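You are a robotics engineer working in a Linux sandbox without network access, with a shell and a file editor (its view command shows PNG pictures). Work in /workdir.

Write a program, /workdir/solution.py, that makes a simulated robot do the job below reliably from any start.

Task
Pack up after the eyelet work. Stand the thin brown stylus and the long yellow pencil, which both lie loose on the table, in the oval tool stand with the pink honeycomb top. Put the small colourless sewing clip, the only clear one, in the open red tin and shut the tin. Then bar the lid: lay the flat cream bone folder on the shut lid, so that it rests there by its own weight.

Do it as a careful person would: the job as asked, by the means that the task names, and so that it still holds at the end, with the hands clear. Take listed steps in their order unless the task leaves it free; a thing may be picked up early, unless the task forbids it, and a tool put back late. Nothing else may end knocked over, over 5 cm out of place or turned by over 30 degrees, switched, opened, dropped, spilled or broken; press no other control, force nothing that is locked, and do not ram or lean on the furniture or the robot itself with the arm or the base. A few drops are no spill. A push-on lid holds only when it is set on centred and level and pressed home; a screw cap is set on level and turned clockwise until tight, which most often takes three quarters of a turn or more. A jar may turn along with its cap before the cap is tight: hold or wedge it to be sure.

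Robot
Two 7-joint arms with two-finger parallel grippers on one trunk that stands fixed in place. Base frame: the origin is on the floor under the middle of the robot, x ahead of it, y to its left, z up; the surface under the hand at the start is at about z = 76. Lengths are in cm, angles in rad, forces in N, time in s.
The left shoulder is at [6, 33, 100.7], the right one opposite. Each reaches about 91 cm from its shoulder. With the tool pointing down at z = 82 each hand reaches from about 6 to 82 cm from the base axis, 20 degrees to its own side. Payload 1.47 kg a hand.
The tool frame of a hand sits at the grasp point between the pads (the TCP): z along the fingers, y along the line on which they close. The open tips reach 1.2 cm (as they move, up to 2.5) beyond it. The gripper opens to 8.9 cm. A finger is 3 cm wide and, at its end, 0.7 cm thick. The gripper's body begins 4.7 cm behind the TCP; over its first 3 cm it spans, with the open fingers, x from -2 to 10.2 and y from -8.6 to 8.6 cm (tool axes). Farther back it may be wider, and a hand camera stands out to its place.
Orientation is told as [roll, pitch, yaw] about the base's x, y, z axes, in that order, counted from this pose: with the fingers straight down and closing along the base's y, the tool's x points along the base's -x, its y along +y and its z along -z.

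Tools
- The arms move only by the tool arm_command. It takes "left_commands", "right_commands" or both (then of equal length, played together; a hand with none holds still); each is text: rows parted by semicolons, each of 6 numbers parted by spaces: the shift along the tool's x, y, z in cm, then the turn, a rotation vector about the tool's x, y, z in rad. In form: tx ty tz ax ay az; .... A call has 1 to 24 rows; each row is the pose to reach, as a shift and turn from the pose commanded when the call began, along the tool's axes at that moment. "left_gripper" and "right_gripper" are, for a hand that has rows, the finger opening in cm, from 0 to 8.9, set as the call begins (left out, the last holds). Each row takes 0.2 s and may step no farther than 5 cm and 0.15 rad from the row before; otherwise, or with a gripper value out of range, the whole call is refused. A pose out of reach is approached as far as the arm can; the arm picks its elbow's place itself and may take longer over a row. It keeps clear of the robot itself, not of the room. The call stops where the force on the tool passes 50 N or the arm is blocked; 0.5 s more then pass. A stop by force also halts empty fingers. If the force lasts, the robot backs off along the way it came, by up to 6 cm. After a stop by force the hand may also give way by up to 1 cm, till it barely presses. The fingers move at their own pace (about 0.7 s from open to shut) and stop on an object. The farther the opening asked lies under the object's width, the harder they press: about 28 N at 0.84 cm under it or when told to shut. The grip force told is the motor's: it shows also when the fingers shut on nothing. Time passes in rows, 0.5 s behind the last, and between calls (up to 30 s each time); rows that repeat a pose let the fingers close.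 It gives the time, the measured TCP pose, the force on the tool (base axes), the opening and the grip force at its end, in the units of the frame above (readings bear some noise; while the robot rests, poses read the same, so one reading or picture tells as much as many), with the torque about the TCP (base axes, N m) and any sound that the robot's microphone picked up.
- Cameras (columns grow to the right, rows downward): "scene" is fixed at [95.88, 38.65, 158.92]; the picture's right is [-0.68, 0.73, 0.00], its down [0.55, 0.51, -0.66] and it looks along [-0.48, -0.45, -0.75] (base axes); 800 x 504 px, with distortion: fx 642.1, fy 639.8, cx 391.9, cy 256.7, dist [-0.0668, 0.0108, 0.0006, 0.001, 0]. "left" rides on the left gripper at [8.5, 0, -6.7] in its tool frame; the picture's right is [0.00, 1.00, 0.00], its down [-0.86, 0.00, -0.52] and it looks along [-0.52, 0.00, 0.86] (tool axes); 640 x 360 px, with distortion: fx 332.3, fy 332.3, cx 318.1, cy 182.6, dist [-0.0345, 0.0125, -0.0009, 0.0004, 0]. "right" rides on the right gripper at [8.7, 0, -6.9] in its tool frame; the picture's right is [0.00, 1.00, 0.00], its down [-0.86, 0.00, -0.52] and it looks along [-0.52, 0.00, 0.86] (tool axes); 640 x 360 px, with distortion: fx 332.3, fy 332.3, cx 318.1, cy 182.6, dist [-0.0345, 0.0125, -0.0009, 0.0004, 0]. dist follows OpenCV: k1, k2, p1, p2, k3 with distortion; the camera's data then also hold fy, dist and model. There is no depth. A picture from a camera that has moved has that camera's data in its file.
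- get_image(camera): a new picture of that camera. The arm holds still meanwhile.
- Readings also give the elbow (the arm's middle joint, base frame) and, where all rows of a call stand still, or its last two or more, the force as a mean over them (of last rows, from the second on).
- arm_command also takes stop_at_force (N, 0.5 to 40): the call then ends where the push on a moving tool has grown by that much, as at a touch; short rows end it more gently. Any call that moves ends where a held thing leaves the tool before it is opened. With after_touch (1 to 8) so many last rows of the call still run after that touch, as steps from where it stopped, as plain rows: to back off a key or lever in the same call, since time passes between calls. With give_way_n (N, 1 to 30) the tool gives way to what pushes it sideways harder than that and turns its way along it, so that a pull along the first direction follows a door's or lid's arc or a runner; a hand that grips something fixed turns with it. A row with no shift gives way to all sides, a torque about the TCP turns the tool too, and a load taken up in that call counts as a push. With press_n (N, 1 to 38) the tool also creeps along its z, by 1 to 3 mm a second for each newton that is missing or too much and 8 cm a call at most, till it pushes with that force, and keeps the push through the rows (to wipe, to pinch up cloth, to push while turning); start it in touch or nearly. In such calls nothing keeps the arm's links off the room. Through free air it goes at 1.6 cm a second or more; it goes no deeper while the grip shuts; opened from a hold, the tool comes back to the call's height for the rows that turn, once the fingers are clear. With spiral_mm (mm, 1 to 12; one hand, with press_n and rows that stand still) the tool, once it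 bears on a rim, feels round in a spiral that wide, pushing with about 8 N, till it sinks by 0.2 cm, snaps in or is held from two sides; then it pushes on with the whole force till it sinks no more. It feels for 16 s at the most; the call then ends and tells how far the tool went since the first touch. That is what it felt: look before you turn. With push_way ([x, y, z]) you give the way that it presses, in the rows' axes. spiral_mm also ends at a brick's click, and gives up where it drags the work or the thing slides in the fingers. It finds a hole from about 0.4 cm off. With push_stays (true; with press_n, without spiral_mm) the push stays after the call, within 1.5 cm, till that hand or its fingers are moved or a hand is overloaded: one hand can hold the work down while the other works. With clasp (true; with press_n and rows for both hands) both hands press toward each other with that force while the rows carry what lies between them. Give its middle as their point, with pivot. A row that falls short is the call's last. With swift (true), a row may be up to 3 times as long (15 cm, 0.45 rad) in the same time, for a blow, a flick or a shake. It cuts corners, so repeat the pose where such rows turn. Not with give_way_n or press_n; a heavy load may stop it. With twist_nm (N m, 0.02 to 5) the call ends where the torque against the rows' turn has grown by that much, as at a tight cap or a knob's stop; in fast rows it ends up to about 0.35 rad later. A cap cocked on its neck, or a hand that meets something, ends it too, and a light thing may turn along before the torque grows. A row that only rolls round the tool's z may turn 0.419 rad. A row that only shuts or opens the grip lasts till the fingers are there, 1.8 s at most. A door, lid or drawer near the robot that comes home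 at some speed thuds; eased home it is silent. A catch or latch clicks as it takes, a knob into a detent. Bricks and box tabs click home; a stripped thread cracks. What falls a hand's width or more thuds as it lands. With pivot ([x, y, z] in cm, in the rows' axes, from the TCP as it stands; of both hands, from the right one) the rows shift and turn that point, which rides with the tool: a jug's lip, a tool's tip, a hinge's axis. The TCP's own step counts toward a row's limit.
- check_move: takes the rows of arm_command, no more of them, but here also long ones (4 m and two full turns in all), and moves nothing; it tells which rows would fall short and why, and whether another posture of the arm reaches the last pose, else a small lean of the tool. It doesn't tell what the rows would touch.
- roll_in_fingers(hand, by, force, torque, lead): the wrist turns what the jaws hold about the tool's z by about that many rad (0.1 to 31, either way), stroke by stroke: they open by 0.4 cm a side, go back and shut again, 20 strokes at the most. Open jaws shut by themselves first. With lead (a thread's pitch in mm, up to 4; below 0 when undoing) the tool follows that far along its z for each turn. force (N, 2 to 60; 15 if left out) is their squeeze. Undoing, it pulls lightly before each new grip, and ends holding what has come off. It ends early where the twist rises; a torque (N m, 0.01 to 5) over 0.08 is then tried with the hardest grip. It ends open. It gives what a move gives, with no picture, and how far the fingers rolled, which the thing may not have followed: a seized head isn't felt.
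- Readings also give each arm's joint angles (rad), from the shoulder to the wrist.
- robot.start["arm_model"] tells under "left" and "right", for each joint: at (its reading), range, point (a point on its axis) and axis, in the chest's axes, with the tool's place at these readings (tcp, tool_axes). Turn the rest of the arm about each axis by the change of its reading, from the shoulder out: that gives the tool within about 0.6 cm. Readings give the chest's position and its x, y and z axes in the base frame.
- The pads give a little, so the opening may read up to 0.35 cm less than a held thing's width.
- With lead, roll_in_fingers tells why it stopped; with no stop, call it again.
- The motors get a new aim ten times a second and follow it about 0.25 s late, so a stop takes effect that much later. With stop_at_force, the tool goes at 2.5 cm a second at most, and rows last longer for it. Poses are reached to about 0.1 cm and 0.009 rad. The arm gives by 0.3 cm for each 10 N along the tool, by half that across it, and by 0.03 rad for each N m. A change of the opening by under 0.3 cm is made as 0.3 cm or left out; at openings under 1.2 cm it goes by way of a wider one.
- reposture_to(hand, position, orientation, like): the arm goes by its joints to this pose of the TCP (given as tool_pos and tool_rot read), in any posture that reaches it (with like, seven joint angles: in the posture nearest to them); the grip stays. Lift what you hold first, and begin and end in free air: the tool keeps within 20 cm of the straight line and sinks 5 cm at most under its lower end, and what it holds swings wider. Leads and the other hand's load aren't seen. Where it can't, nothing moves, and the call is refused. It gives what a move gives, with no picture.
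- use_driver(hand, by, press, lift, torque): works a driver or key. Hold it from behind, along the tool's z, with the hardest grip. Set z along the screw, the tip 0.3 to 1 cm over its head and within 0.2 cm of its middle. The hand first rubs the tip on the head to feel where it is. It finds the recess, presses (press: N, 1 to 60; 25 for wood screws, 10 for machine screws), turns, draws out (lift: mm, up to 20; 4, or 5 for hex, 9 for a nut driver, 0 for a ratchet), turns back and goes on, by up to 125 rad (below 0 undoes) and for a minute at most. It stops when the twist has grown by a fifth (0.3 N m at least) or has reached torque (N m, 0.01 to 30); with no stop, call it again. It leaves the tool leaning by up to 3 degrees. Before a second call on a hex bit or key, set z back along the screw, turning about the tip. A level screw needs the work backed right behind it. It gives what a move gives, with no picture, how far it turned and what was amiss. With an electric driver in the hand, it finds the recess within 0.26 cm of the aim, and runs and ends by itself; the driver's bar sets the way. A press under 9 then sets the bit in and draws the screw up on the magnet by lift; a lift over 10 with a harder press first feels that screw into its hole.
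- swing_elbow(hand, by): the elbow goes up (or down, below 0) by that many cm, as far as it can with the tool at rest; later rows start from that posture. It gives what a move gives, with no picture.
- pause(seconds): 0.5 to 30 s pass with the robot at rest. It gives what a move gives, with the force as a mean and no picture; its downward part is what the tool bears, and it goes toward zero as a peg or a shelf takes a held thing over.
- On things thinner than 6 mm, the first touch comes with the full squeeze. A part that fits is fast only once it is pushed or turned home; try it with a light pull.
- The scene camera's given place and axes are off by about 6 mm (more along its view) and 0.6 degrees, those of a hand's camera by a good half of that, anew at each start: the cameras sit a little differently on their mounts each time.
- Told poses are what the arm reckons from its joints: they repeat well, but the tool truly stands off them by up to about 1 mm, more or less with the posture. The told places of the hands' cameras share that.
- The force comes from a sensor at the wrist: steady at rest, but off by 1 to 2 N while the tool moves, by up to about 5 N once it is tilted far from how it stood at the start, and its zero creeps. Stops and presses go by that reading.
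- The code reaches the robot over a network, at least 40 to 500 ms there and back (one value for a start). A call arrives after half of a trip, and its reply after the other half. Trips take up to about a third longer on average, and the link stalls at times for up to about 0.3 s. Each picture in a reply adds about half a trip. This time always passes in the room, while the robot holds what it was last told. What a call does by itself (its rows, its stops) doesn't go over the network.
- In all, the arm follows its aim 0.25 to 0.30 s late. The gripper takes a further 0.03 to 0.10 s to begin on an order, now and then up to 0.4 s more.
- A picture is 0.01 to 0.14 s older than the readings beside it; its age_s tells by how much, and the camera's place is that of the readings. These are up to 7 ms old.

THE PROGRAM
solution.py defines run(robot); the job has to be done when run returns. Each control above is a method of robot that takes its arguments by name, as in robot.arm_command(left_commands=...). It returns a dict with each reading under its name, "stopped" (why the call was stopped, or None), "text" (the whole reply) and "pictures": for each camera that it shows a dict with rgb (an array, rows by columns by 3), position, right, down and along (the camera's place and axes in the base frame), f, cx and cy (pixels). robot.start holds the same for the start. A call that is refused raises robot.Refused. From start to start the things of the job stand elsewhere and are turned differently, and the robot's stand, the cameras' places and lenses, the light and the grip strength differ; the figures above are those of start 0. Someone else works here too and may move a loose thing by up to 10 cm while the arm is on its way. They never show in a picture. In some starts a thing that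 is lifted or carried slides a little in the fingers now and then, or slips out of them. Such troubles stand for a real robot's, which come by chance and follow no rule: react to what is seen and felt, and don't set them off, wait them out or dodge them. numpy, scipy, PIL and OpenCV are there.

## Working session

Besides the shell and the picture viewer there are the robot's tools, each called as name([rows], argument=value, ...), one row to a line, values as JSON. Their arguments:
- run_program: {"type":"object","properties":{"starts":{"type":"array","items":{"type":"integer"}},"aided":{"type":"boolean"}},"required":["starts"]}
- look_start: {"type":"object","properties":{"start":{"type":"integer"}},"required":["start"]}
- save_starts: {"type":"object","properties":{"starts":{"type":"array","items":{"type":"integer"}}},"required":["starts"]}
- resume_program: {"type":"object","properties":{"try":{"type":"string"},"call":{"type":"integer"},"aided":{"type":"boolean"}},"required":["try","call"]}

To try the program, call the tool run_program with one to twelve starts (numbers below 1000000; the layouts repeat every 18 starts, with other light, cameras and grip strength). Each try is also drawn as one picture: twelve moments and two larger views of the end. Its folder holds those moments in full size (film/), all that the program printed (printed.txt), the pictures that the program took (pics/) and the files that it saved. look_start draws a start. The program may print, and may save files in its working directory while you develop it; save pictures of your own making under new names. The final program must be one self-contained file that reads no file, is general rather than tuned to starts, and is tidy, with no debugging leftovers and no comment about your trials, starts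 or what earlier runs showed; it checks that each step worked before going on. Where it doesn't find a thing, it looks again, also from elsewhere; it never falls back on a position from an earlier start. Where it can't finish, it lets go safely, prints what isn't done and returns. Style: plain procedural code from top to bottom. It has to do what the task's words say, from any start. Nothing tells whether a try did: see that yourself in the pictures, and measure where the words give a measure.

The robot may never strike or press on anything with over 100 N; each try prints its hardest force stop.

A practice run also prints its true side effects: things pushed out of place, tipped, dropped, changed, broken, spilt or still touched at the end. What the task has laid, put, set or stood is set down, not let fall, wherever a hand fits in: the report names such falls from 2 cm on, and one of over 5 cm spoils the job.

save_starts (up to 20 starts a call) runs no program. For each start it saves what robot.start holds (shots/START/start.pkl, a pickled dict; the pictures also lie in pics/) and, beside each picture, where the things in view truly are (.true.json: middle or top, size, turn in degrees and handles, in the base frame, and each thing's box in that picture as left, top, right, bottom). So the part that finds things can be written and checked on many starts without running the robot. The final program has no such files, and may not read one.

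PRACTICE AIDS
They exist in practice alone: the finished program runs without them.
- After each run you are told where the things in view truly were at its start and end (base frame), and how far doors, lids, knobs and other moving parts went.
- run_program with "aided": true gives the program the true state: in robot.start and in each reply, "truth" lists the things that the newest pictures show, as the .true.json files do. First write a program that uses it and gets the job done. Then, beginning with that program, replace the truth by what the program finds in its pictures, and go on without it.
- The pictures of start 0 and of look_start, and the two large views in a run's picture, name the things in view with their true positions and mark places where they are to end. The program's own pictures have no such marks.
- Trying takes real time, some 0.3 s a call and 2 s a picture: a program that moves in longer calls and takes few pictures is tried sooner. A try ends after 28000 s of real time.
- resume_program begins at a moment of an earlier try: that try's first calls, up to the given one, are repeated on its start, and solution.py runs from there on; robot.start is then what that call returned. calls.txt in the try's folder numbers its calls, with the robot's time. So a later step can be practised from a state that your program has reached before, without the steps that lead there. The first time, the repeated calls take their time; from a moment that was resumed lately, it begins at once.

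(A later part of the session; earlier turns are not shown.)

```bash
cd /workdir; for s in 0 3 5; do echo == $s; grep -n "Trouble\|Done\|Not done\|While" runs/006_start$s/printed.txt; done; grep -v "^ *[0-9.]* [a-z_/]* [lr] [0-9]" runs/006_start0/printed.txt | cut -c1-220
```

```text
== 0
98:Done: stand the stylus in the stand
172:Done: stand the pencil in the stand
212:Done: put the clip in the tin
231:Done: shut the tin
249:Trouble: the folder slipped out of the fingers
296:Done: lay the folder on the lid
== 3
110:Done: stand the stylus in the stand
216:Done: stand the pencil in the stand
267:Done: put the clip in the tin
289:Done: shut the tin
353:Done: lay the folder on the lid
== 5
100:Done: stand the stylus in the stand
175:Done: stand the pencil in the stand
200:Trouble: the clip slipped out of the fingers
235:Trouble: the clip slipped out of the fingers
277:Trouble: the fingers didn't get the clip
306:Trouble: the fingers didn't get the clip
335:Trouble: the fingers didn't get the clip
364:Trouble: the fingers didn't get the clip
373:Not done: put the clip in the tin
374:Not done: shut the tin
375:Not done: lay the folder on the lid
  PIC p01_survey-look offset [ 0.62 -0.14 -0.94] real 24
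  PIC p02_survey-look offset [ 0.48 -0.11 -0.59] real 33
  PIC p03_survey-look offset [ 0.47 -0.11 -0.57] real 39
     match ('stand', array([54.74, 15.45, -0.01]), 0.44)
     match ('stand', array([60.  , -7.89,  1.58]), 0.75)
     match ('stand', array([60.05, -7.94,  1.58]), 1.21)
     match ('open tin', array([54.89,  9.85,  1.56]), 1.25)
     match ('open tin', array([ 60.74, -15.43,   1.58]), 0.38)
     match ('open tin', array([55.25, 10.14,  1.58]), 0.9)
     match ('stylus', array([39.76, -0.91, -0.01]), 0.77)
     match ('stylus', array([39.89, -0.76, -0.  ]), 0.97)
     match ('stylus', array([58.32,  9.33,  1.6 ]), 0.19)
     match ('pencil', array([23.71, 24.41,  1.57]), 0.0)
     match ('pencil', array([ 41.9 , -21.58,   0.  ]), 0.91)
     match ('pencil', array([ 75.52, -23.24,   2.98]), 0.13)
     match ('clip', array([55.97, 21.93,  1.57]), 0.97)
     match ('clip', array([36.42, -1.5 ,  3.09]), 0.39)
     match ('clip', array([81.05, -9.63,  3.02]), 0.6)
     match ('folder', array([36.5 , 25.65,  1.56]), 0.28)
     match ('folder', array([ 31.86, -16.69,   1.6 ]), 0.38)
     match ('folder', array([ 78.44, -16.  ,   3.25]), 0.81)
  PIC p04_stand_rod-find-look offset [ 0.47 -0.1  -0.56] real 78
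     match ('stand', array([59.95, -7.94,  1.57]), 1.19)
     fit_lattice (array([59.98, -7.95,  1.57]), -0.2, 0.98)
     fit_lattice (array([59.96, -7.81,  4.71]), -0.05, 0.46)
     recognise ('stand', array([59.98, -7.95,  1.57]), ([60.0, -8.0, 77.7], -90.0, 0))
  PIC p05_stand_rod-find-look offset [ 0.48 -0.01 -0.61] real 85
     match ('stylus', array([39.82, -0.86, -0.  ]), 0.97)
     recognise ('stylus', array([41.1 , -0.86, -0.  ]), ([41.0, -0.9, 76.3], -90.0, 90))
     laying_place [43.98 -1.95  1.62]
     plan ('right', (0, 0, 0), array([43.98, -1.95,  1.62]))
     lower 0.01
     lower 0.02
  PIC p06_stand_rod-find-look offset [ 0.45 -0.09 -0.6 ] real 131
     match ('stylus', array([44.12, -3.21,  1.61]), 0.96)
     recognise ('stylus', array([44.06, -1.98,  1.61]), ([44.1, -2.1, 76.3], 3.0, 90))
     lower -0.0
     lower -0.14
  PIC p07_stand_rod-raise_rod-gauge_rod offset [ 0.45 -0.09 -0.6 ] real 182
     held_rod_end (array([319.37, 132.69]), ([44.1, -2.0, 82.5], 175.0, 0))
     rod_tip (array([4.91, 0.  , 8.03]), array([44.07, -2.34, 76.  ]))
     rod_tip (array([4.91, 0.  , 8.03]), array([44.07, -2.34, 76.  ]))
     rod_tip (array([4.91, 0.  , 8.03]), array([44.07, -2.34, 76.  ]))
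  PIC p08_stand_rod-insert_rod offset [ 0.45 -0.09 -0.6 ] real 197
     held_rod_end (array([319.65, 132.98]), ([59.7, -5.4, 87.0], 175.0, 0))
     fit_lattice (array([60.02, -8.12,  1.57]), -0.15, 0.93)
     fit_lattice (array([60.02, -7.94,  1.57]), 0.02, 0.97)
     rod_tip (array([4.56, 0.  , 8.38]), array([44.06, -1.84, 76.  ]))
  PIC p09_rod_stands-look offset [ 0.46 -0.12 -0.6 ] real 223
  PIC p10_rod_stands-look offset [ 0.46 -0.03 -0.59] real 228
     match ('stand', array([60.03, -7.92,  1.58]), 1.25)
     fit_lattice (array([60.03, -7.88,  1.57]), -0.39, 0.89)
     fit_lattice (array([60.02, -7.72,  4.71]), -0.06, 0.49)
     recognise ('stand', array([60.03, -7.88,  1.57]), ([60.0, -8.0, 77.7], -90.0, 0))
     standing_rod ('stylus', (array([60.42, -5.08, 79.4 ]), array([62.62, -1.48, 89.4 ]), np.float32(0.76431656)), ([60.8, -4.4, 82.2], -179.0, 28))
Done: stand the stylus in the stand
  PIC p11_stand_rod-find-look offset [ 0.46 -0.03 -0.59] real 242
     match ('stand', array([59.98, -8.02,  1.58]), 1.2)
     fit_lattice (array([60.  , -8.03,  1.57]), -0.18, 0.95)
     fit_lattice (array([59.99, -7.88,  4.71]), 0.02, 0.46)
     recognise ('stand', array([60.  , -8.03,  1.57]), ([60.0, -8.0, 77.7], -90.0, 0))
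  PIC p12_stand_rod-find-look offset [ 0.46 -0.03 -0.59] real 256
     match ('pencil', array([ 41.74, -21.77,   0.  ]), 0.94)
     recognise ('pencil', array([ 42.63, -21.76,   0.  ]), ([42.5, -21.8, 76.4], -90.0, 90))
     laying_place [ 48.   -18.03   1.27]
     plan ('right', (0, 0, 0), array([ 48.  , -18.03,   1.27]))
     lower 0.02
     lower 0.03
  PIC p13_stand_rod-find-look offset [ 0.46 -0.03 -0.59] real 297
     match ('pencil', array([ 47.76, -18.95,   1.28]), 0.98)
     recognise ('pencil', array([ 48.03, -18.06,   1.28]), ([48.0, -18.2, 76.4], -17.0, 90))
     lower 0.02
     lower -0.13
  PIC p14_stand_rod-raise_rod-gauge_rod offset [ 0.46 -0.03 -0.59] real 351
     held_rod_end (array([318.48, 116.95]), ([48.0, -18.1, 83.5], 163.0, 0))
     rod_tip (array([ 5.05, -0.  ,  8.18]), array([ 47.97, -18.34,  76.  ]))
     rod_tip (array([ 5.05, -0.  ,  8.18]), array([ 47.97, -18.34,  76.  ]))
     rod_tip (array([ 5.05, -0.  ,  8.18]), array([ 47.97, -18.34,  76.  ]))
  PIC p15_stand_rod-insert_rod offset [ 0.46 -0.03 -0.59] real 362
     held_rod_end (array([318.62, 116.59]), ([59.7, -11.1, 87.9], 163.0, 0))
     fit_lattice (array([59.9 , -8.21,  1.57]), -0.18, 0.86)
     fit_lattice (array([59.99, -7.88,  1.57]), 0.0, 0.86)
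     rod_tip (array([ 4.71, -0.  ,  8.53]), array([ 48.11, -17.87,  76.  ]))
  PIC p16_rod_stands-look offset [ 0.46 -0.03 -0.59] real 399
  PIC p17_rod_stands-look offset [ 0.46 -0.03 -0.59] real 405
     match ('stand', array([60.05, -7.98,  1.58]), 1.2)
     fit_lattice (array([60.05, -7.94,  1.57]), -0.22, 0.72)
     fit_lattice (array([60.05, -7.78,  4.71]), 0.23, 0.43)
     recognise ('stand', array([60.05, -7.94,  1.57]), ([60.0, -8.0, 77.7], -90.0, 0))
     standing_rod ('pencil', (array([ 59.66, -10.74,  79.4 ]), array([ 61.1 , -11.22,  91.4 ]), np.float32(0.989827)), ([60.2, -11.2, 83.9], 162.0, 6))
Done: stand the pencil in the stand
  PIC p18_put_clip-find-look offset [ 0.61 -0.17 -0.95] real 422
     match ('open tin', array([54.94,  9.97,  1.56]), 1.25)
     fit_rim (array([54.92,  9.91,  1.57]), 0.38)
     recognise ('open tin', array([54.92,  9.91,  1.57]), ([55.0, 10.0, 76.5], -90.0, 0))
     free_spot [-1.12 -2.08  0.  ]
  PIC p19_put_clip-find-look offset [ 0.65 -0.17 -0.94] real 429
     match ('clip', array([55.97, 21.96,  1.59]), 0.96)
     recognise ('clip', array([55.97, 21.96,  1.59]), ([56.0, 22.0, 76.3], -90.0, 0))
     plan ('left', (0, 0, 0), array([56.99,  8.79,  1.57]))
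     lower 0.01
  PIC p20_put_clip-follow offset [ 0.65 -0.17 -0.94] real 462
     match ('open tin', array([54.94,  9.89,  1.57]), 1.08)
     fit_rim (array([54.88,  9.75,  1.57]), 0.47)
     recognise ('open tin', array([54.88,  9.75,  1.57]), ([55.0, 10.0, 76.5], -90.0, 0))
     lower -0.03
  PIC p21_clip_in_tin-find-look offset [ 0.61 -0.15 -0.95] real 493
     match ('open tin', array([54.9 ,  9.99,  1.57]), 1.26)
     fit_rim (array([54.88,  9.93,  1.57]), 0.38)
     recognise ('open tin', array([54.88,  9.93,  1.57]), ([55.0, 10.0, 76.5], -90.0, 0))
Done: put the clip in the tin
  PIC p22_shut_tin-find-look offset [ 0.62 -0.18 -0.95] real 498
     match ('open tin', array([54.9 , 10.02,  1.57]), 1.23)
     fit_rim (array([54.87,  9.96,  1.57]), 0.4)
     recognise ('open tin', array([54.87,  9.96,  1.57]), ([55.0, 10.0, 76.5], -90.0, 0))
  PIC p23_tin_is_shut-look offset [ 0.64 -0.19 -0.93] real 551
     match ('open tin', array([54.92,  9.48,  1.56]), 0.32)
     recognise ('open tin', None, ([55.1, 9.9, 76.5], -91.0, 0))
     match ('shut tin', array([54.98,  9.95,  1.56]), 0.89)
     recognise ('shut tin', array([54.98,  9.95,  1.56]), ([55.1, 9.9, 76.5], -91.0, 0))
Done: shut the tin
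  PIC p24_lay_folder-find-look offset [ 0.46 -0.03 -0.59] real 569
     match ('folder', array([ 78.52, -16.14,   3.25]), 0.82)
     recognise ('folder', array([ 78.52, -16.14,   3.25]), ([78.6, -16.1, 76.5], -174.0, 0))
     plan ('right', (np.float64(3.5), 3.141592653589793, 0.3), array([54.98,  9.95,  3.91]))
     lower -0.04
Trouble: the folder slipped out of the fingers
  PIC p25_folder_on_lid-look offset [ 0.46 -0.03 -0.59] real 629
     match ('shut tin', array([54.91, 10.19,  1.57]), 0.87)
     recognise ('shut tin', array([54.91, 10.19,  1.57]), ([54.9, 10.1, 76.5], -91.0, 0))
     match ('folder', array([55.66,  6.85,  2.66]), 0.04)
     recognise ('folder', None, ([65.7, 7.2, 76.4], -148.0, 179))
  PIC p26_lay_folder-find-look offset [ 0.62 -0.17 -0.96] real 651
     match ('folder', array([65.53,  7.09,  3.7 ]), 0.97)
     recognise ('folder', array([65.53,  7.09,  3.7 ]), ([65.7, 7.2, 76.4], -148.0, 179))
  PIC p27_lay_folder-find-look offset [ 0.62 -0.17 -0.96] real 658
     match ('folder', array([65.54,  7.14,  3.7 ]), 0.97)
     recognise ('folder', array([65.54,  7.14,  3.7 ]), ([65.7, 7.2, 76.4], -148.0, 179))
     plan ('left', (np.float64(0.0), 3.141592653589793, 0), array([54.91, 10.19,  2.36]))
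     lower -0.25
  PIC p28_lay_folder-follow offset [ 0.62 -0.17 -0.96] real 693
     match ('shut tin', array([54.85, 10.14,  1.55]), 0.48)
     recognise ('shut tin', array([54.85, 10.14,  1.55]), ([54.9, 10.1, 76.5], -91.0, 0))
     lower 0.1
  PIC p29_folder_on_lid-look offset [ 0.62 -0.17 -0.96] real 718
     match ('shut tin', array([54.77, 10.06,  1.54]), 0.72)
     recognise ('shut tin', array([54.77, 10.06,  1.54]), ([54.9, 10.1, 76.5], -91.0, 0))
     match ('folder', array([54.9 , 10.11,  2.35]), 0.94)
     recognise ('folder', array([54.9 , 10.11,  2.35]), ([55.0, 10.1, 77.6], 135.0, 179))
Done: lay the folder on the lid
```

View /workdir/runs/006_start0/film.png

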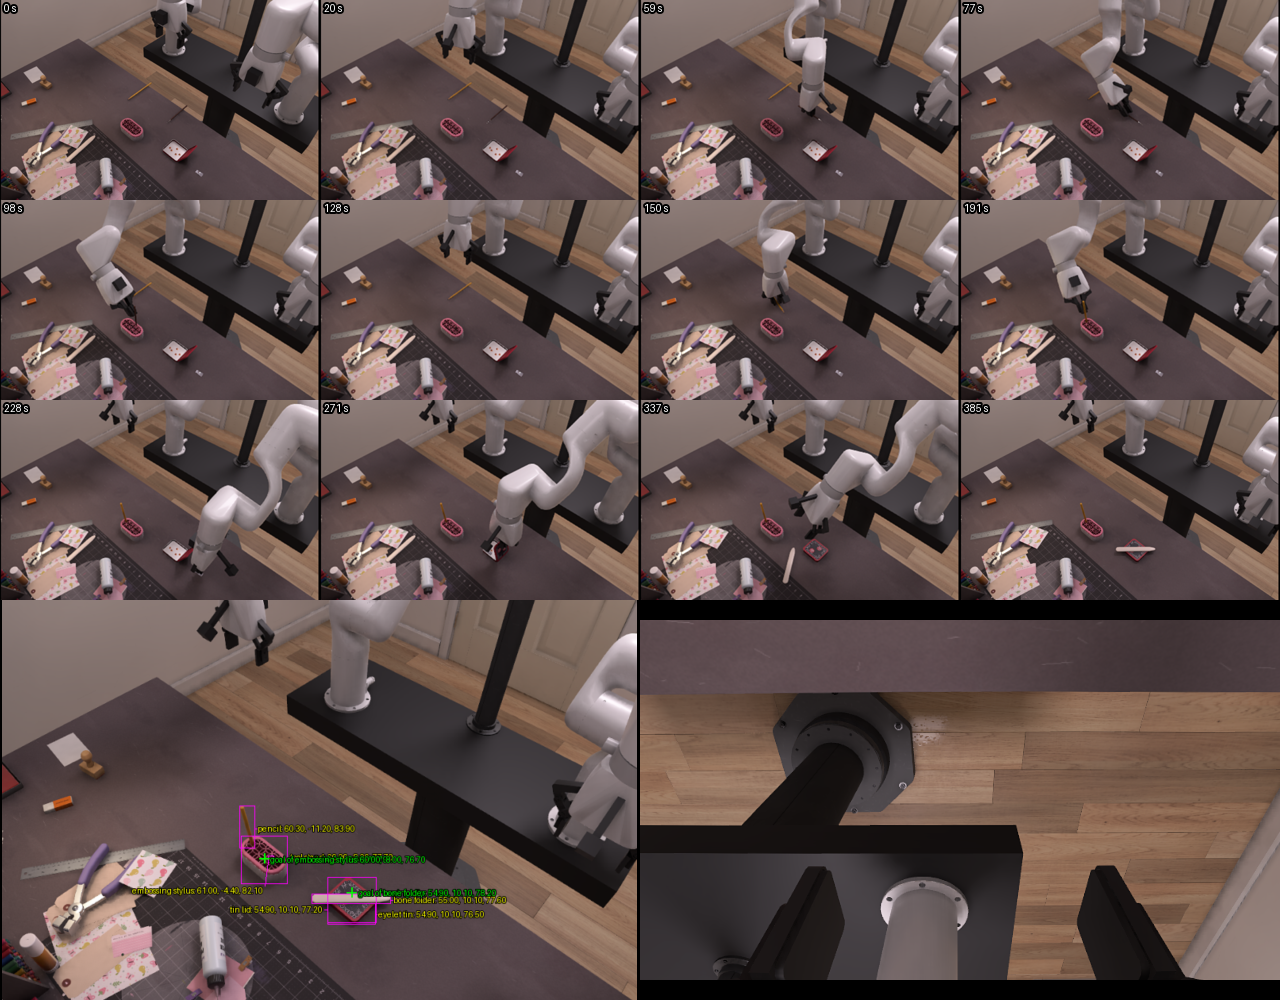

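```bash
cd /workdir; f=runs/006_start0/printed.txt; sed -n '68,90p;186,250p' $f | sed 's/J \[[^]]*\]//' | cut -c1-230
```

```text
    90.3 stand_rod/raise_rod/gauge_rod/lower/move r 1 [44.1  -4.52 86.27 -1.53 -0.02  0.79] w 0.55 F [-0.9, 0.0, -0.3]    ([44.0, -2.0, 83.6], 175.0, 1)
    92.3 stand_rod/raise_rod/gauge_rod/lower/move r 14 [44.17 -4.51 85.16 -1.54 -0.03  0.78] w 0.55 F [-1.1, -0.2, 0.3]  stopped in row  ([44.1, -2.0, 82.5], 175.0, 0)
     lower -0.14
  PIC p07_stand_rod-raise_rod-gauge_rod offset [ 0.45 -0.09 -0.6 ] real 182
     held_rod_end (array([319.37, 132.69]), ([44.1, -2.0, 82.5], 175.0, 0))
     rod_tip (array([4.91, 0.  , 8.03]), array([44.07, -2.34, 76.  ]))
     rod_tip (array([4.91, 0.  , 8.03]), array([44.07, -2.34, 76.  ]))
     rod_tip (array([4.91, 0.  , 8.03]), array([44.07, -2.34, 76.  ]))
    94.3 stand_rod/insert_rod/travel/move r 4 [44.1  -4.5  90.01 -1.54 -0.03  0.78] w 0.55 F [-1.2, -0.2, -0.9]    ([44.0, -2.0, 87.3], 175.0, 0)
    96.7 stand_rod/insert_rod/travel/move r 8 [59.82 -8.   90.04 -1.53 -0.03  0.79] w 0.55 F [-1.0, -0.1, -0.8]    ([59.7, -5.5, 87.4], 175.0, 0)
    97.6 stand_rod/insert_rod/travel/move r 1 [59.75 -7.88 89.63 -1.53 -0.03  0.79] w 0.55 F [-1.3, -0.1, -0.5]    ([59.7, -5.4, 87.0], 175.0, 0)
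  PIC p08_stand_rod-insert_rod offset [ 0.45 -0.09 -0.6 ] real 197
     held_rod_end (array([319.65, 132.98]), ([59.7, -5.4, 87.0], 175.0, 0))
     fit_lattice (array([60.02, -8.12,  1.57]), -0.15, 0.93)
     fit_lattice (array([60.02, -7.94,  1.57]), 0.02, 0.97)
     rod_tip (array([4.56, 0.  , 8.38]), array([44.06, -1.84, 76.  ]))
    99.1 stand_rod/insert_rod/move r 1 [59.84 -8.43 89.2  -1.53 -0.03  0.79] w 0.55 F [-0.9, 0.3, -0.3]    ([59.7, -5.9, 86.5], 175.0, 0)
   103.4 stand_rod/insert_rod/move r 20 [59.83 -8.53 85.55 -1.53 -0.03  0.78] w 0.55 F [-1.0, 0.0, 0.1]  stopped in row  ([59.7, -6.0, 82.9], 175.0, 0)
   104.5 stand_rod/let_go/set_opening r 1 [59.83 -8.53 85.54 -1.53 -0.03  0.78] w 1.88 F [-1.1, 0.0, -0.5]    
   106.3 stand_rod/move r 5 [ 59.94 -14.47  87.56  -1.53  -0.03   0.78] w 1.88 F [-1.0, -0.1, -0.7]    
   107.7 rod_stands/look/travel/move r 3 [ 60.   -14.51  96.28  -1.53  -0.03   0.78] w 1.88 F [-0.7, -0.3, -1.1]    
   112.8 rod_stands/look/travel/move r 22 [ 57.81 -20.92 104.05   0.23   0.41   0.1 ] w 8.88 F [-0.4, -0.3, -1.0]    
  PIC p09_rod_stands-look offset [ 0.46 -0.12 -0.6 ] real 223
   220.0 put_clip/pinch/travel/move l 1 [54.14 22.33 89.78 -0.22  0.38 -0.08] w 8.88 F [-0.4, 0.0, 0.4]    
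   224.8 put_clip/pinch/travel/move l 20 [55.97 21.93 89.84  1.6  -0.   -0.01] w 2.35 F [0.2, -0.2, 0.0]    
   228.5 put_clip/pinch/travel/move l 3 [55.98 22.08 82.51  1.59  0.    0.  ] w 2.35 F [0.3, -0.2, -0.3]    
   230.4 put_clip/pinch/lower/move l 1 [55.93 21.91 79.46  1.59 -0.    0.  ] w 2.35 F [0.2, -0.1, -0.1]    
   232.5 put_clip/pinch/lower/move l 7 [56.1  21.95 78.53  1.6   0.    0.  ] w 2.35 F [0.6, -0.4, 0.1]  stopped in row  
     lower 0.01
   233.9 put_clip/pinch/set_opening l 1 [55.93 21.94 78.51  1.6   0.    0.  ] w 1.0 F [0.2, -0.2, 0.1]    
   235.4 put_clip/pinch/move l 4 [56.01 21.95 80.01  1.59  0.    0.  ] w 1.0 F [0.3, -0.2, -0.2]    ([56.0, 22.0, 77.8], -89.0, 0)
   237.6 put_clip/travel/move l 6 [55.99 21.99 87.88  1.6   0.    0.  ] w 1.0 F [0.4, 0.0, -0.5]    ([56.0, 22.0, 85.7], -89.0, 0)
   239.5 put_clip/travel/move l 6 [57.    8.8  87.99  1.57  0.    0.  ] w 1.0 F [0.2, -0.4, -0.3]    ([57.0, 8.8, 85.8], -90.0, 0)
   240.8 put_clip/travel/move l 1 [56.94  8.74 86.62  1.56 -0.   -0.01] w 1.0 F [0.2, -0.3, -0.1]    ([57.0, 8.8, 84.4], -91.0, 0)
  PIC p20_put_clip-follow offset [ 0.65 -0.17 -0.94] real 462
     match ('open tin', array([54.94,  9.89,  1.57]), 1.08)
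     fit_rim (array([54.88,  9.75,  1.57]), 0.47)
     recognise ('open tin', array([54.88,  9.75,  1.57]), ([55.0, 10.0, 76.5], -90.0, 0))
   245.1 put_clip/lower/move l 3 [57.    8.66 80.61  1.57  0.    0.  ] w 1.0 F [0.2, -0.3, 0.0]    ([76.7, 5.2, 76.5], 4.0, 2)
   246.7 put_clip/lower/move l 4 [56.96  8.6  79.59  1.57  0.    0.  ] w 1.0 F [0.3, -0.1, 0.1]    ([76.7, 5.2, 76.5], 4.0, 2)
     lower -0.03
   247.8 put_clip/let_go/set_opening l 1 [56.97  8.62 79.6   1.57  0.    0.  ] w 1.6 F [0.2, -0.3, 0.0]    
   249.8 clip_in_tin/find/look/travel/move l 6 [56.98  8.61 95.83  1.57  0.    0.  ] w 1.6 F [0.3, -0.2, -0.8]    
   254.9 clip_in_tin/find/look/travel/move l 22 [52.85 10.68 95.89 -0.45  0.39 -0.18] w 8.88 F [0.0, -0.2, 0.3]    
   258.1 clip_in_tin/find/look/travel/move l 2 [52.82 10.72 89.99 -0.45  0.39 -0.19] w 8.88 F [0.1, -0.2, 0.4]    
  PIC p21_clip_in_tin-find-look offset [ 0.61 -0.15 -0.95] real 493
     match ('open tin', array([54.9 ,  9.99,  1.57]), 1.26)
     fit_rim (array([54.88,  9.93,  1.57]), 0.38)
     recognise ('open tin', array([54.88,  9.93,  1.57]), ([55.0, 10.0, 76.5], -90.0, 0))
Done: put the clip in the tin
   260.7 shut_tin/find/look/travel/move l 2 [52.85 10.95 90.04 -0.44  0.4  -0.19] w 8.88 F [-0.1, 0.1, 0.4]    
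  PIC p22_shut_tin-find-look offset [ 0.62 -0.18 -0.95] real 498
     match ('open tin', array([54.9 , 10.02,  1.57]), 1.23)
     fit_rim (array([54.87,  9.96,  1.57]), 0.4)
     recognise ('open tin', array([54.87,  9.96,  1.57]), ([55.0, 10.0, 76.5], -90.0, 0))
   264.5 shut_tin/travel/move l 8 [54.88 19.49 89.56 -0.    0.   -0.  ] w 0.0 F [0.2, 0.0, -0.1]    
   265.6 shut_tin/travel/move l 1 [54.84 19.61 88.74  0.01  0.    0.  ] w 0.0 F [0.1, -0.2, -0.1]    
   270.7 shut_tin/move l 22 [54.9  13.27 85.5  -0.    0.    0.  ] w 0.0 F [0.2, -0.2, 0.0]    
   274.9 shut_tin/move l 17 [54.82  8.07 81.5   0.   -0.   -0.  ] w 0.0 F [0.1, 0.0, 0.1]    
   278.7 shut_tin/move l 14 [54.99  7.73 79.62 -0.   -0.   -0.  ] w 0.0 F [0.3, -0.6, 1.6]  stopped in row ['heard: click'] 
   280.7 tin_is_shut/look/travel/move l 6 [54.84  7.81 95.82 -0.   -0.   -0.  ] w 0.0 F [0.2, -0.1, -0.5]    
   283.1 tin_is_shut/look/travel/move l 8 [52.89 10.93 95.97 -0.44  0.39 -0.18] w 8.88 F [0.1, 0.1, 0.4]    
   286.2 tin_is_shut/look/travel/move l 2 [52.92 10.9  90.01 -0.44  0.39 -0.19] w 8.88 F [-0.1, -0.1, 0.5]    
  PIC p23_tin_is_shut-look offset [ 0.64 -0.19 -0.93] real 551
     match ('open tin', array([54.92,  9.48,  1.56]), 0.32)
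     recognise ('open tin', None, ([55.1, 9.9, 76.5], -91.0, 0))
     match ('shut tin', array([54.98,  9.95,  1.56]), 0.89)
     recognise ('shut tin', array([54.98,  9.95,  1.56]), ([55.1, 9.9, 76.5], -91.0, 0))
Done: shut the tin
   290.2 lay_folder/find/look/travel/park/travel/move l 10 [ 34.98  37.98 100.    -0.01   0.    -0.  ] w 8.88 F [0.1, -0.2, -0.2]    
   293.8 lay_folder/find/look/travel/move r 14 [ 71.94 -17.47  98.31   0.23   0.7    0.16] w 8.85 F [-0.6, -0.8, -0.9]    
   297.2 lay_folder/find/look/travel/move r 3 [ 71.93 -17.56  91.75   0.23   0.71   0.17] w 8.85 F [-0.6, -0.9, -1.2]    
  PIC p24_lay_folder-find-look offset [ 0.46 -0.03 -0.59] real 569
     match ('folder', array([ 78.52, -16.14,   3.25]), 0.82)
     recognise ('folder', array([ 78.52, -16.14,   3.25]), ([78.6, -16.1, 76.5], -174.0, 0))
     plan ('right', (np.float64(3.5), 3.141592653589793, 0.3), array([54.98,  9.95,  3.91]))
   299.7 lay_folder/pinch/travel/move r 2 [ 71.97 -17.6   95.56   0.23   0.7    0.17] w 8.8 F [-0.7, -0.9, -1.7]    
   301.9 lay_folder/pinch/travel/move r 6 [ 75.68 -16.4   95.72   0.11   0.3    0.03] w 3.2 F [0.0, -0.3, -0.8]    
   307.7 lay_folder/pinch/travel/move r 5 [ 75.77 -16.47  83.03   0.11   0.3    0.03] w 3.2 F [-0.2, -0.6, -0.3]    
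   309.7 lay_folder/pinch/lower/move r 1 [ 75.71 -16.41  80.06   0.11   0.29   0.04] w 3.2 F [-0.2, -0.6, -0.5]    
   311.7 lay_folder/pinch/lower/move r 7 [ 75.8  -16.48  79.01   0.11   0.3    0.03] w 3.2 F [-0.6, -0.6, -0.1]  stopped in row  
     lower -0.04
   312.9 lay_folder/pinch/set_opening r 1 [ 75.8  -16.46  79.05   0.11   0.3    0.03] w 1.85 F [-0.2, 0.0, 0.3]    
   314.5 lay_folder/pinch/move r 4 [ 75.76 -16.49  80.51   0.11   0.3    0.03] w 1.85 F [-0.1, -0.6, -0.7]    ([78.6, -16.3, 78.0], -174.0, 1)
   316.7 lay_folder/travel/move r 7 [ 75.74 -16.44  89.89   0.11   0.3    0.03] w 1.85 F [-0.2, -0.4, -1.0]    ([78.6, -16.2, 87.4], -174.0, 1)
   320.0 lay_folder/travel/move r 16 [61.37  5.08 92.05  0.61  0.24  0.16] w 0.0 F [-0.2, -0.3, -0.9]  stopped in row  
Trouble: the folder slipped out of the fingers
   321.1 folder_on_lid/look/travel/move r 2 [61.33  5.06 96.31  0.61  0.24  0.17] w 0.0 F [-0.1, -0.4, -1.1]    
```

```bash
cd /workdir; f=runs/006_start5/printed.txt; sed -n '176,277p' $f | sed 's/J \[[^]]*\]//' | cut -c1-230
```

```text
   223.2 put_clip/find/look/travel/park/travel/move r 14 [ 34.94 -37.83  99.97   0.    -0.     0.  ] w 8.88 F [-0.2, 0.4, 0.0]    
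   225.8 put_clip/find/look/travel/move l 8 [53.63 20.56 90.14 -0.25  0.37 -0.09] w 8.88 F [0.4, 0.0, 0.0]    
  PIC p18_put_clip-find-look offset [-0.49 -0.07  0.25] real 432
     match ('open tin', array([54.93, 20.16,  1.57]), 1.21)
     fit_rim (array([54.91, 20.1 ,  1.57]), 0.41)
     recognise ('open tin', array([54.91, 20.1 ,  1.57]), ([55.0, 20.0, 76.5], -90.0, 0))
     free_spot [-1.12 -2.08  0.  ]
   228.7 put_clip/find/look/travel/move l 4 [54.42 32.46 89.3  -0.01  0.37 -0.01] w 8.88 F [0.3, 0.0, -0.5]    
   229.8 put_clip/find/look/travel/move l 1 [54.32 32.4  88.24 -0.01  0.36 -0.  ] w 8.88 F [0.4, 0.0, -0.1]    
  PIC p19_put_clip-find-look offset [-0.48 -0.06  0.22] real 439
     match ('clip', array([55.97, 32.17,  1.61]), 0.95)
     recognise ('clip', array([55.97, 32.17,  1.61]), ([76.7, 15.2, 76.5], 4.0, 2))
     plan ('left', (0, 0, 0), array([56.99, 18.98,  4.71]))
   231.5 put_clip/pinch/travel/move l 1 [54.31 32.36 89.7  -0.01  0.36 -0.  ] w 8.88 F [0.3, -0.2, -0.1]    
   235.8 put_clip/pinch/travel/move l 18 [56.04 32.18 89.72  1.61  0.    0.  ] w 2.36 F [0.2, 0.0, 0.2]    
   239.4 put_clip/pinch/travel/move l 3 [55.92 32.17 82.55  1.61  0.    0.  ] w 2.36 F [0.4, 0.0, 0.0]    
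   241.3 put_clip/pinch/lower/move l 2 [55.93 32.18 79.52  1.61  0.   -0.01] w 2.36 F [0.3, 0.1, 0.1]    
   243.2 put_clip/pinch/lower/move l 7 [55.99 32.07 78.56  1.61 -0.01  0.  ] w 2.36 F [0.0, 0.1, 0.7]  stopped in row  
     lower 0.04
   244.3 put_clip/pinch/set_opening l 1 [55.99 32.08 78.56  1.61 -0.01  0.  ] w 1.0 F [0.3, 0.1, 0.1]    
   245.8 put_clip/pinch/move l 4 [55.95 32.16 80.06  1.61 -0.01  0.  ] w 1.0 F [0.4, 0.0, 0.1]    ([76.7, 15.2, 76.5], 4.0, 2)
   247.5 put_clip/travel/move l 4 [55.96 32.2  85.02  1.61 -0.01  0.  ] w 1.0 F [0.3, 0.1, 0.0]    ([76.7, 15.2, 76.5], 4.0, 2)
   252.8 put_clip/travel/move l 22 [60.56 21.96 85.96 -0.89  0.    0.  ] w 1.0 F [0.5, 0.0, 0.1]    ([76.7, 15.2, 76.5], 4.0, 2)
   254.4 put_clip/travel/move l 6 [57.61 19.55 86.57 -1.46  0.    0.  ] w 0.0 F [0.3, 0.0, 0.2]  stopped in row  
Trouble: the clip slipped out of the fingers
   255.5 clip_in_tin/find/look/travel/move l 2 [57.63 19.56 89.62 -1.46  0.    0.  ] w 0.0 F [0.2, 0.0, -0.1]    
   259.0 clip_in_tin/find/look/travel/move l 14 [53.52 20.48 90.17 -0.26  0.36 -0.1 ] w 8.88 F [0.4, -0.3, 0.1]    
  PIC p20_clip_in_tin-find-look offset [-0.48 -0.11  0.23] real 482
     match ('open tin', array([54.93, 20.21,  1.57]), 1.25)
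     fit_rim (array([54.91, 20.15,  1.57]), 0.4)
     recognise ('open tin', array([54.91, 20.15,  1.57]), ([55.0, 20.0, 76.5], -90.0, 0))
   261.2 put_clip/find/look/travel/move l 2 [53.5  20.46 90.15 -0.26  0.37 -0.09] w 8.88 F [0.6, -0.3, -0.1]    
  PIC p21_put_clip-find-look offset [-0.49 -0.09  0.22] real 488
     match ('open tin', array([54.93, 20.2 ,  1.57]), 1.23)
     fit_rim (array([54.91, 20.14,  1.57]), 0.4)
     recognise ('open tin', array([54.91, 20.14,  1.57]), ([55.0, 20.0, 76.5], -90.0, 0))
     free_spot [-1.12 -2.08  0.  ]
   263.4 put_clip/find/look/travel/move l 2 [55.38 20.13 89.29 -0.25  0.41 -0.1 ] w 8.88 F [0.5, -0.2, 0.0]    
   264.6 put_clip/find/look/travel/move l 1 [55.39 20.1  88.2  -0.26  0.41 -0.12] w 8.88 F [0.5, 0.1, 0.0]    
  PIC p22_put_clip-find-look offset [-0.48 -0.06  0.24] real 494
     match ('clip', array([60.52, 15.36,  2.59]), 0.98)
     recognise ('clip', array([60.52, 15.36,  2.59]), ([76.7, 15.2, 76.5], 4.0, 2))
   266.4 put_clip/find/look/travel/move l 3 [55.3  20.14 95.76 -0.26  0.41 -0.12] w 8.88 F [0.3, 0.2, -0.3]    
   267.6 put_clip/find/look/travel/move l 2 [57.58 16.24 95.89 -0.31  0.46 -0.14] w 8.88 F [0.6, -0.1, -0.1]    
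   272.3 put_clip/find/look/travel/move l 4 [57.5  16.39 85.95 -0.32  0.46 -0.15] w 8.88 F [0.4, 0.1, -0.2]    
  PIC p23_put_clip-find-look offset [-0.51 -0.04  0.26] real 505
     match ('clip', array([60.51, 15.34,  2.6 ]), 0.97)
     recognise ('clip', array([60.51, 15.34,  2.6 ]), ([76.7, 15.2, 76.5], 4.0, 2))
     plan ('left', (0, 3.141592653589793, 0.15), array([56.99, 19.02,  1.57]))
   274.4 put_clip/pinch/travel/move l 4 [57.53 16.46 96.38 -0.32  0.46 -0.16] w 8.88 F [0.9, -0.1, -0.1]    
   276.4 put_clip/pinch/travel/move l 6 [61.44 14.69 96.36 -0.54  0.13 -0.08] w 2.36 F [0.1, 0.4, -0.3]    
   282.6 put_clip/pinch/travel/move l 5 [61.47 14.82 82.7  -0.54  0.13 -0.07] w 2.36 F [0.4, 0.0, 0.0]    
   284.5 put_clip/pinch/lower/move l 1 [61.46 14.83 79.73 -0.54  0.13 -0.07] w 2.36 F [0.5, 0.0, 0.2]    
   286.4 put_clip/pinch/lower/move l 7 [61.47 14.71 78.69 -0.54  0.13 -0.08] w 2.36 F [0.2, -0.2, 0.5]  stopped in row  
     lower -0.03
   287.8 put_clip/pinch/set_opening l 1 [61.47 14.71 78.69 -0.54  0.13 -0.08] w 1.0 F [0.4, 0.0, 0.0]    
   289.3 put_clip/pinch/move l 4 [61.43 14.71 80.16 -0.54  0.13 -0.08] w 1.0 F [0.4, 0.1, 0.0]    ([76.7, 15.2, 76.5], 4.0, 2)
   290.4 put_clip/travel/move l 1 [61.42 14.72 81.21 -0.54  0.13 -0.08] w 1.0 F [0.5, -0.1, 0.0]    ([76.7, 15.2, 76.5], 4.0, 2)
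   292.1 put_clip/travel/move l 10 [62.09 19.8  83.27 -1.    0.07 -0.11] w 0.0 F [0.2, 0.1, 0.1]  stopped in row  
Trouble: the clip slipped out of the fingers
   293.5 clip_in_tin/find/look/travel/move l 3 [62.01 19.83 89.4  -1.    0.07 -0.11] w 0.0 F [0.2, 0.1, -0.1]    
   296.2 clip_in_tin/find/look/travel/move l 10 [53.58 20.43 90.1  -0.26  0.37 -0.09] w 8.88 F [0.5, 0.0, 0.0]    
  PIC p24_clip_in_tin-find-look offset [-0.51 -0.04  0.26] real 547
     match ('open tin', array([54.9 , 20.13,  1.57]), 1.17)
     fit_rim (array([54.89, 20.08,  1.58]), 0.4)
     recognise ('open tin', array([54.89, 20.08,  1.58]), ([55.0, 20.0, 76.5], -90.0, 0))
   298.3 put_clip/find/look/travel/move l 2 [53.61 20.41 90.22 -0.26  0.36 -0.1 ] w 8.88 F [0.5, 0.0, 0.0]    
  PIC p25_put_clip-find-look offset [-0.51 -0.04  0.26] real 552
     match ('open tin', array([54.91, 20.13,  1.57]), 1.2)
     fit_rim (array([54.89, 20.07,  1.57]), 0.4)
     recognise ('open tin', array([54.89, 20.07,  1.57]), ([55.0, 20.0, 76.5], -90.0, 0))
     free_spot [-1.76  0.88  1.05]
   300.8 put_clip/find/look/travel/move l 2 [59.03 20.66 89.27 -0.23  0.47 -0.11] w 8.88 F [0.6, -0.6, -0.2]    
   302.0 put_clip/find/look/travel/move l 1 [59.12 20.46 87.97 -0.23  0.48 -0.11] w 8.88 F [0.4, -0.2, 0.5]    
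  PIC p26_put_clip-find-look offset [-0.51 -0.04  0.26] real 558
     match ('clip', array([70.13, 10.17,  0.17]), 0.19)
     recognise ('clip', None, ([76.7, 15.2, 76.5], 4.0, 2))
   303.5 put_clip/find/guesses/look/travel/move l 1 [59.06 20.47 89.34 -0.23  0.48 -0.11] w 8.88 F [0.5, -0.3, -0.1]    
   305.0 put_clip/find/guesses/look/travel/move l 4 [ 59.89  20.24 101.86  -0.23   0.47  -0.11] w 8.88 F [0.4, -0.3, -0.4]    
  PIC p27_put_clip-find-guesses-look offset [-0.51 -0.04  0.26] real 564
     match ('clip', array([74.55,  9.1 ,  1.59]), 0.41)
   308.4 put_clip/find/look/travel/move l 10 [ 63.61   6.07 100.38  -1.13   0.66  -0.22] w 8.88 F [0.8, -0.3, -0.4]    
   310.4 put_clip/find/look/travel/move l 2 [63.52  6.   97.14 -1.14  0.66 -0.24] w 8.88 F [0.5, -0.1, -0.1]    
  PIC p28_put_clip-find-look offset [-0.51 -0.04  0.26] real 574
     match ('clip', array([80.55,  0.46,  3.07]), 0.64)
     recognise ('clip', array([80.55,  0.46,  3.07]), ([76.7, 15.2, 76.5], 4.0, 2))
   312.2 put_clip/find/look/travel/move l 2 [ 63.52   6.01 100.51  -1.14   0.66  -0.24] w 8.88 F [0.6, -0.1, -0.1]    
   313.8 put_clip/find/look/travel/move l 4 [ 65.44  -1.73 100.49  -1.21   0.74  -0.32] w 8.88 F [-0.2, -1.0, -0.7]    
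   315.0 put_clip/find/look/travel/move l 1 [65.43 -1.63 99.52 -1.21  0.73 -0.32] w 8.88 F [0.5, -0.5, 0.2]    
  PIC p29_put_clip-find-look offset [-0.51 -0.04  0.26] real 584
     match ('clip', array([80.48,  0.39,  3.07]), 0.55)
     recognise ('clip', array([80.48,  0.39,  3.07]), ([76.7, 15.2, 76.5], 4.0, 2))
     plan ('left', (0, 3.141592653589793, 0.6), array([54.01, 18.31,  2.62]))
   316.5 put_clip/pinch/travel/move l 1 [ 65.4   -1.61 100.54  -1.21   0.73  -0.32] w 8.88 F [0.7, -0.4, -0.1]    
   320.2 put_clip/pinch/travel/move l 14 [ 80.34   0.32 100.56  -0.08   0.6   -0.04] w 2.44 F [0.5, -0.7, -0.2]    
   328.0 put_clip/pinch/travel/move l 6 [80.23  0.41 82.92 -0.08  0.6  -0.04] w 2.44 F [0.6, -0.1, -0.1]    
   329.9 put_clip/pinch/lower/move l 1 [80.3   0.41 79.93 -0.08  0.59 -0.04] w 2.44 F [0.5, -0.4, 0.2]    
   331.9 put_clip/pinch/lower/move l 7 [80.34  0.36 79.08 -0.07  0.6  -0.05] w 2.44 F [0.5, -0.3, 0.9]  stopped in row  
     lower 0.15
   333.2 put_clip/pinch/set_opening l 1 [80.34  0.36 79.07 -0.07  0.6  -0.04] w 0.0 F [0.4, -0.4, 0.0]    
   334.3 put_clip/pinch/set_opening l 1 [80.34  0.46 79.08 -0.07  0.6  -0.04] w 2.4 F [0.6, -0.4, 0.3]    
Trouble: the fingers didn't get the clip
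```

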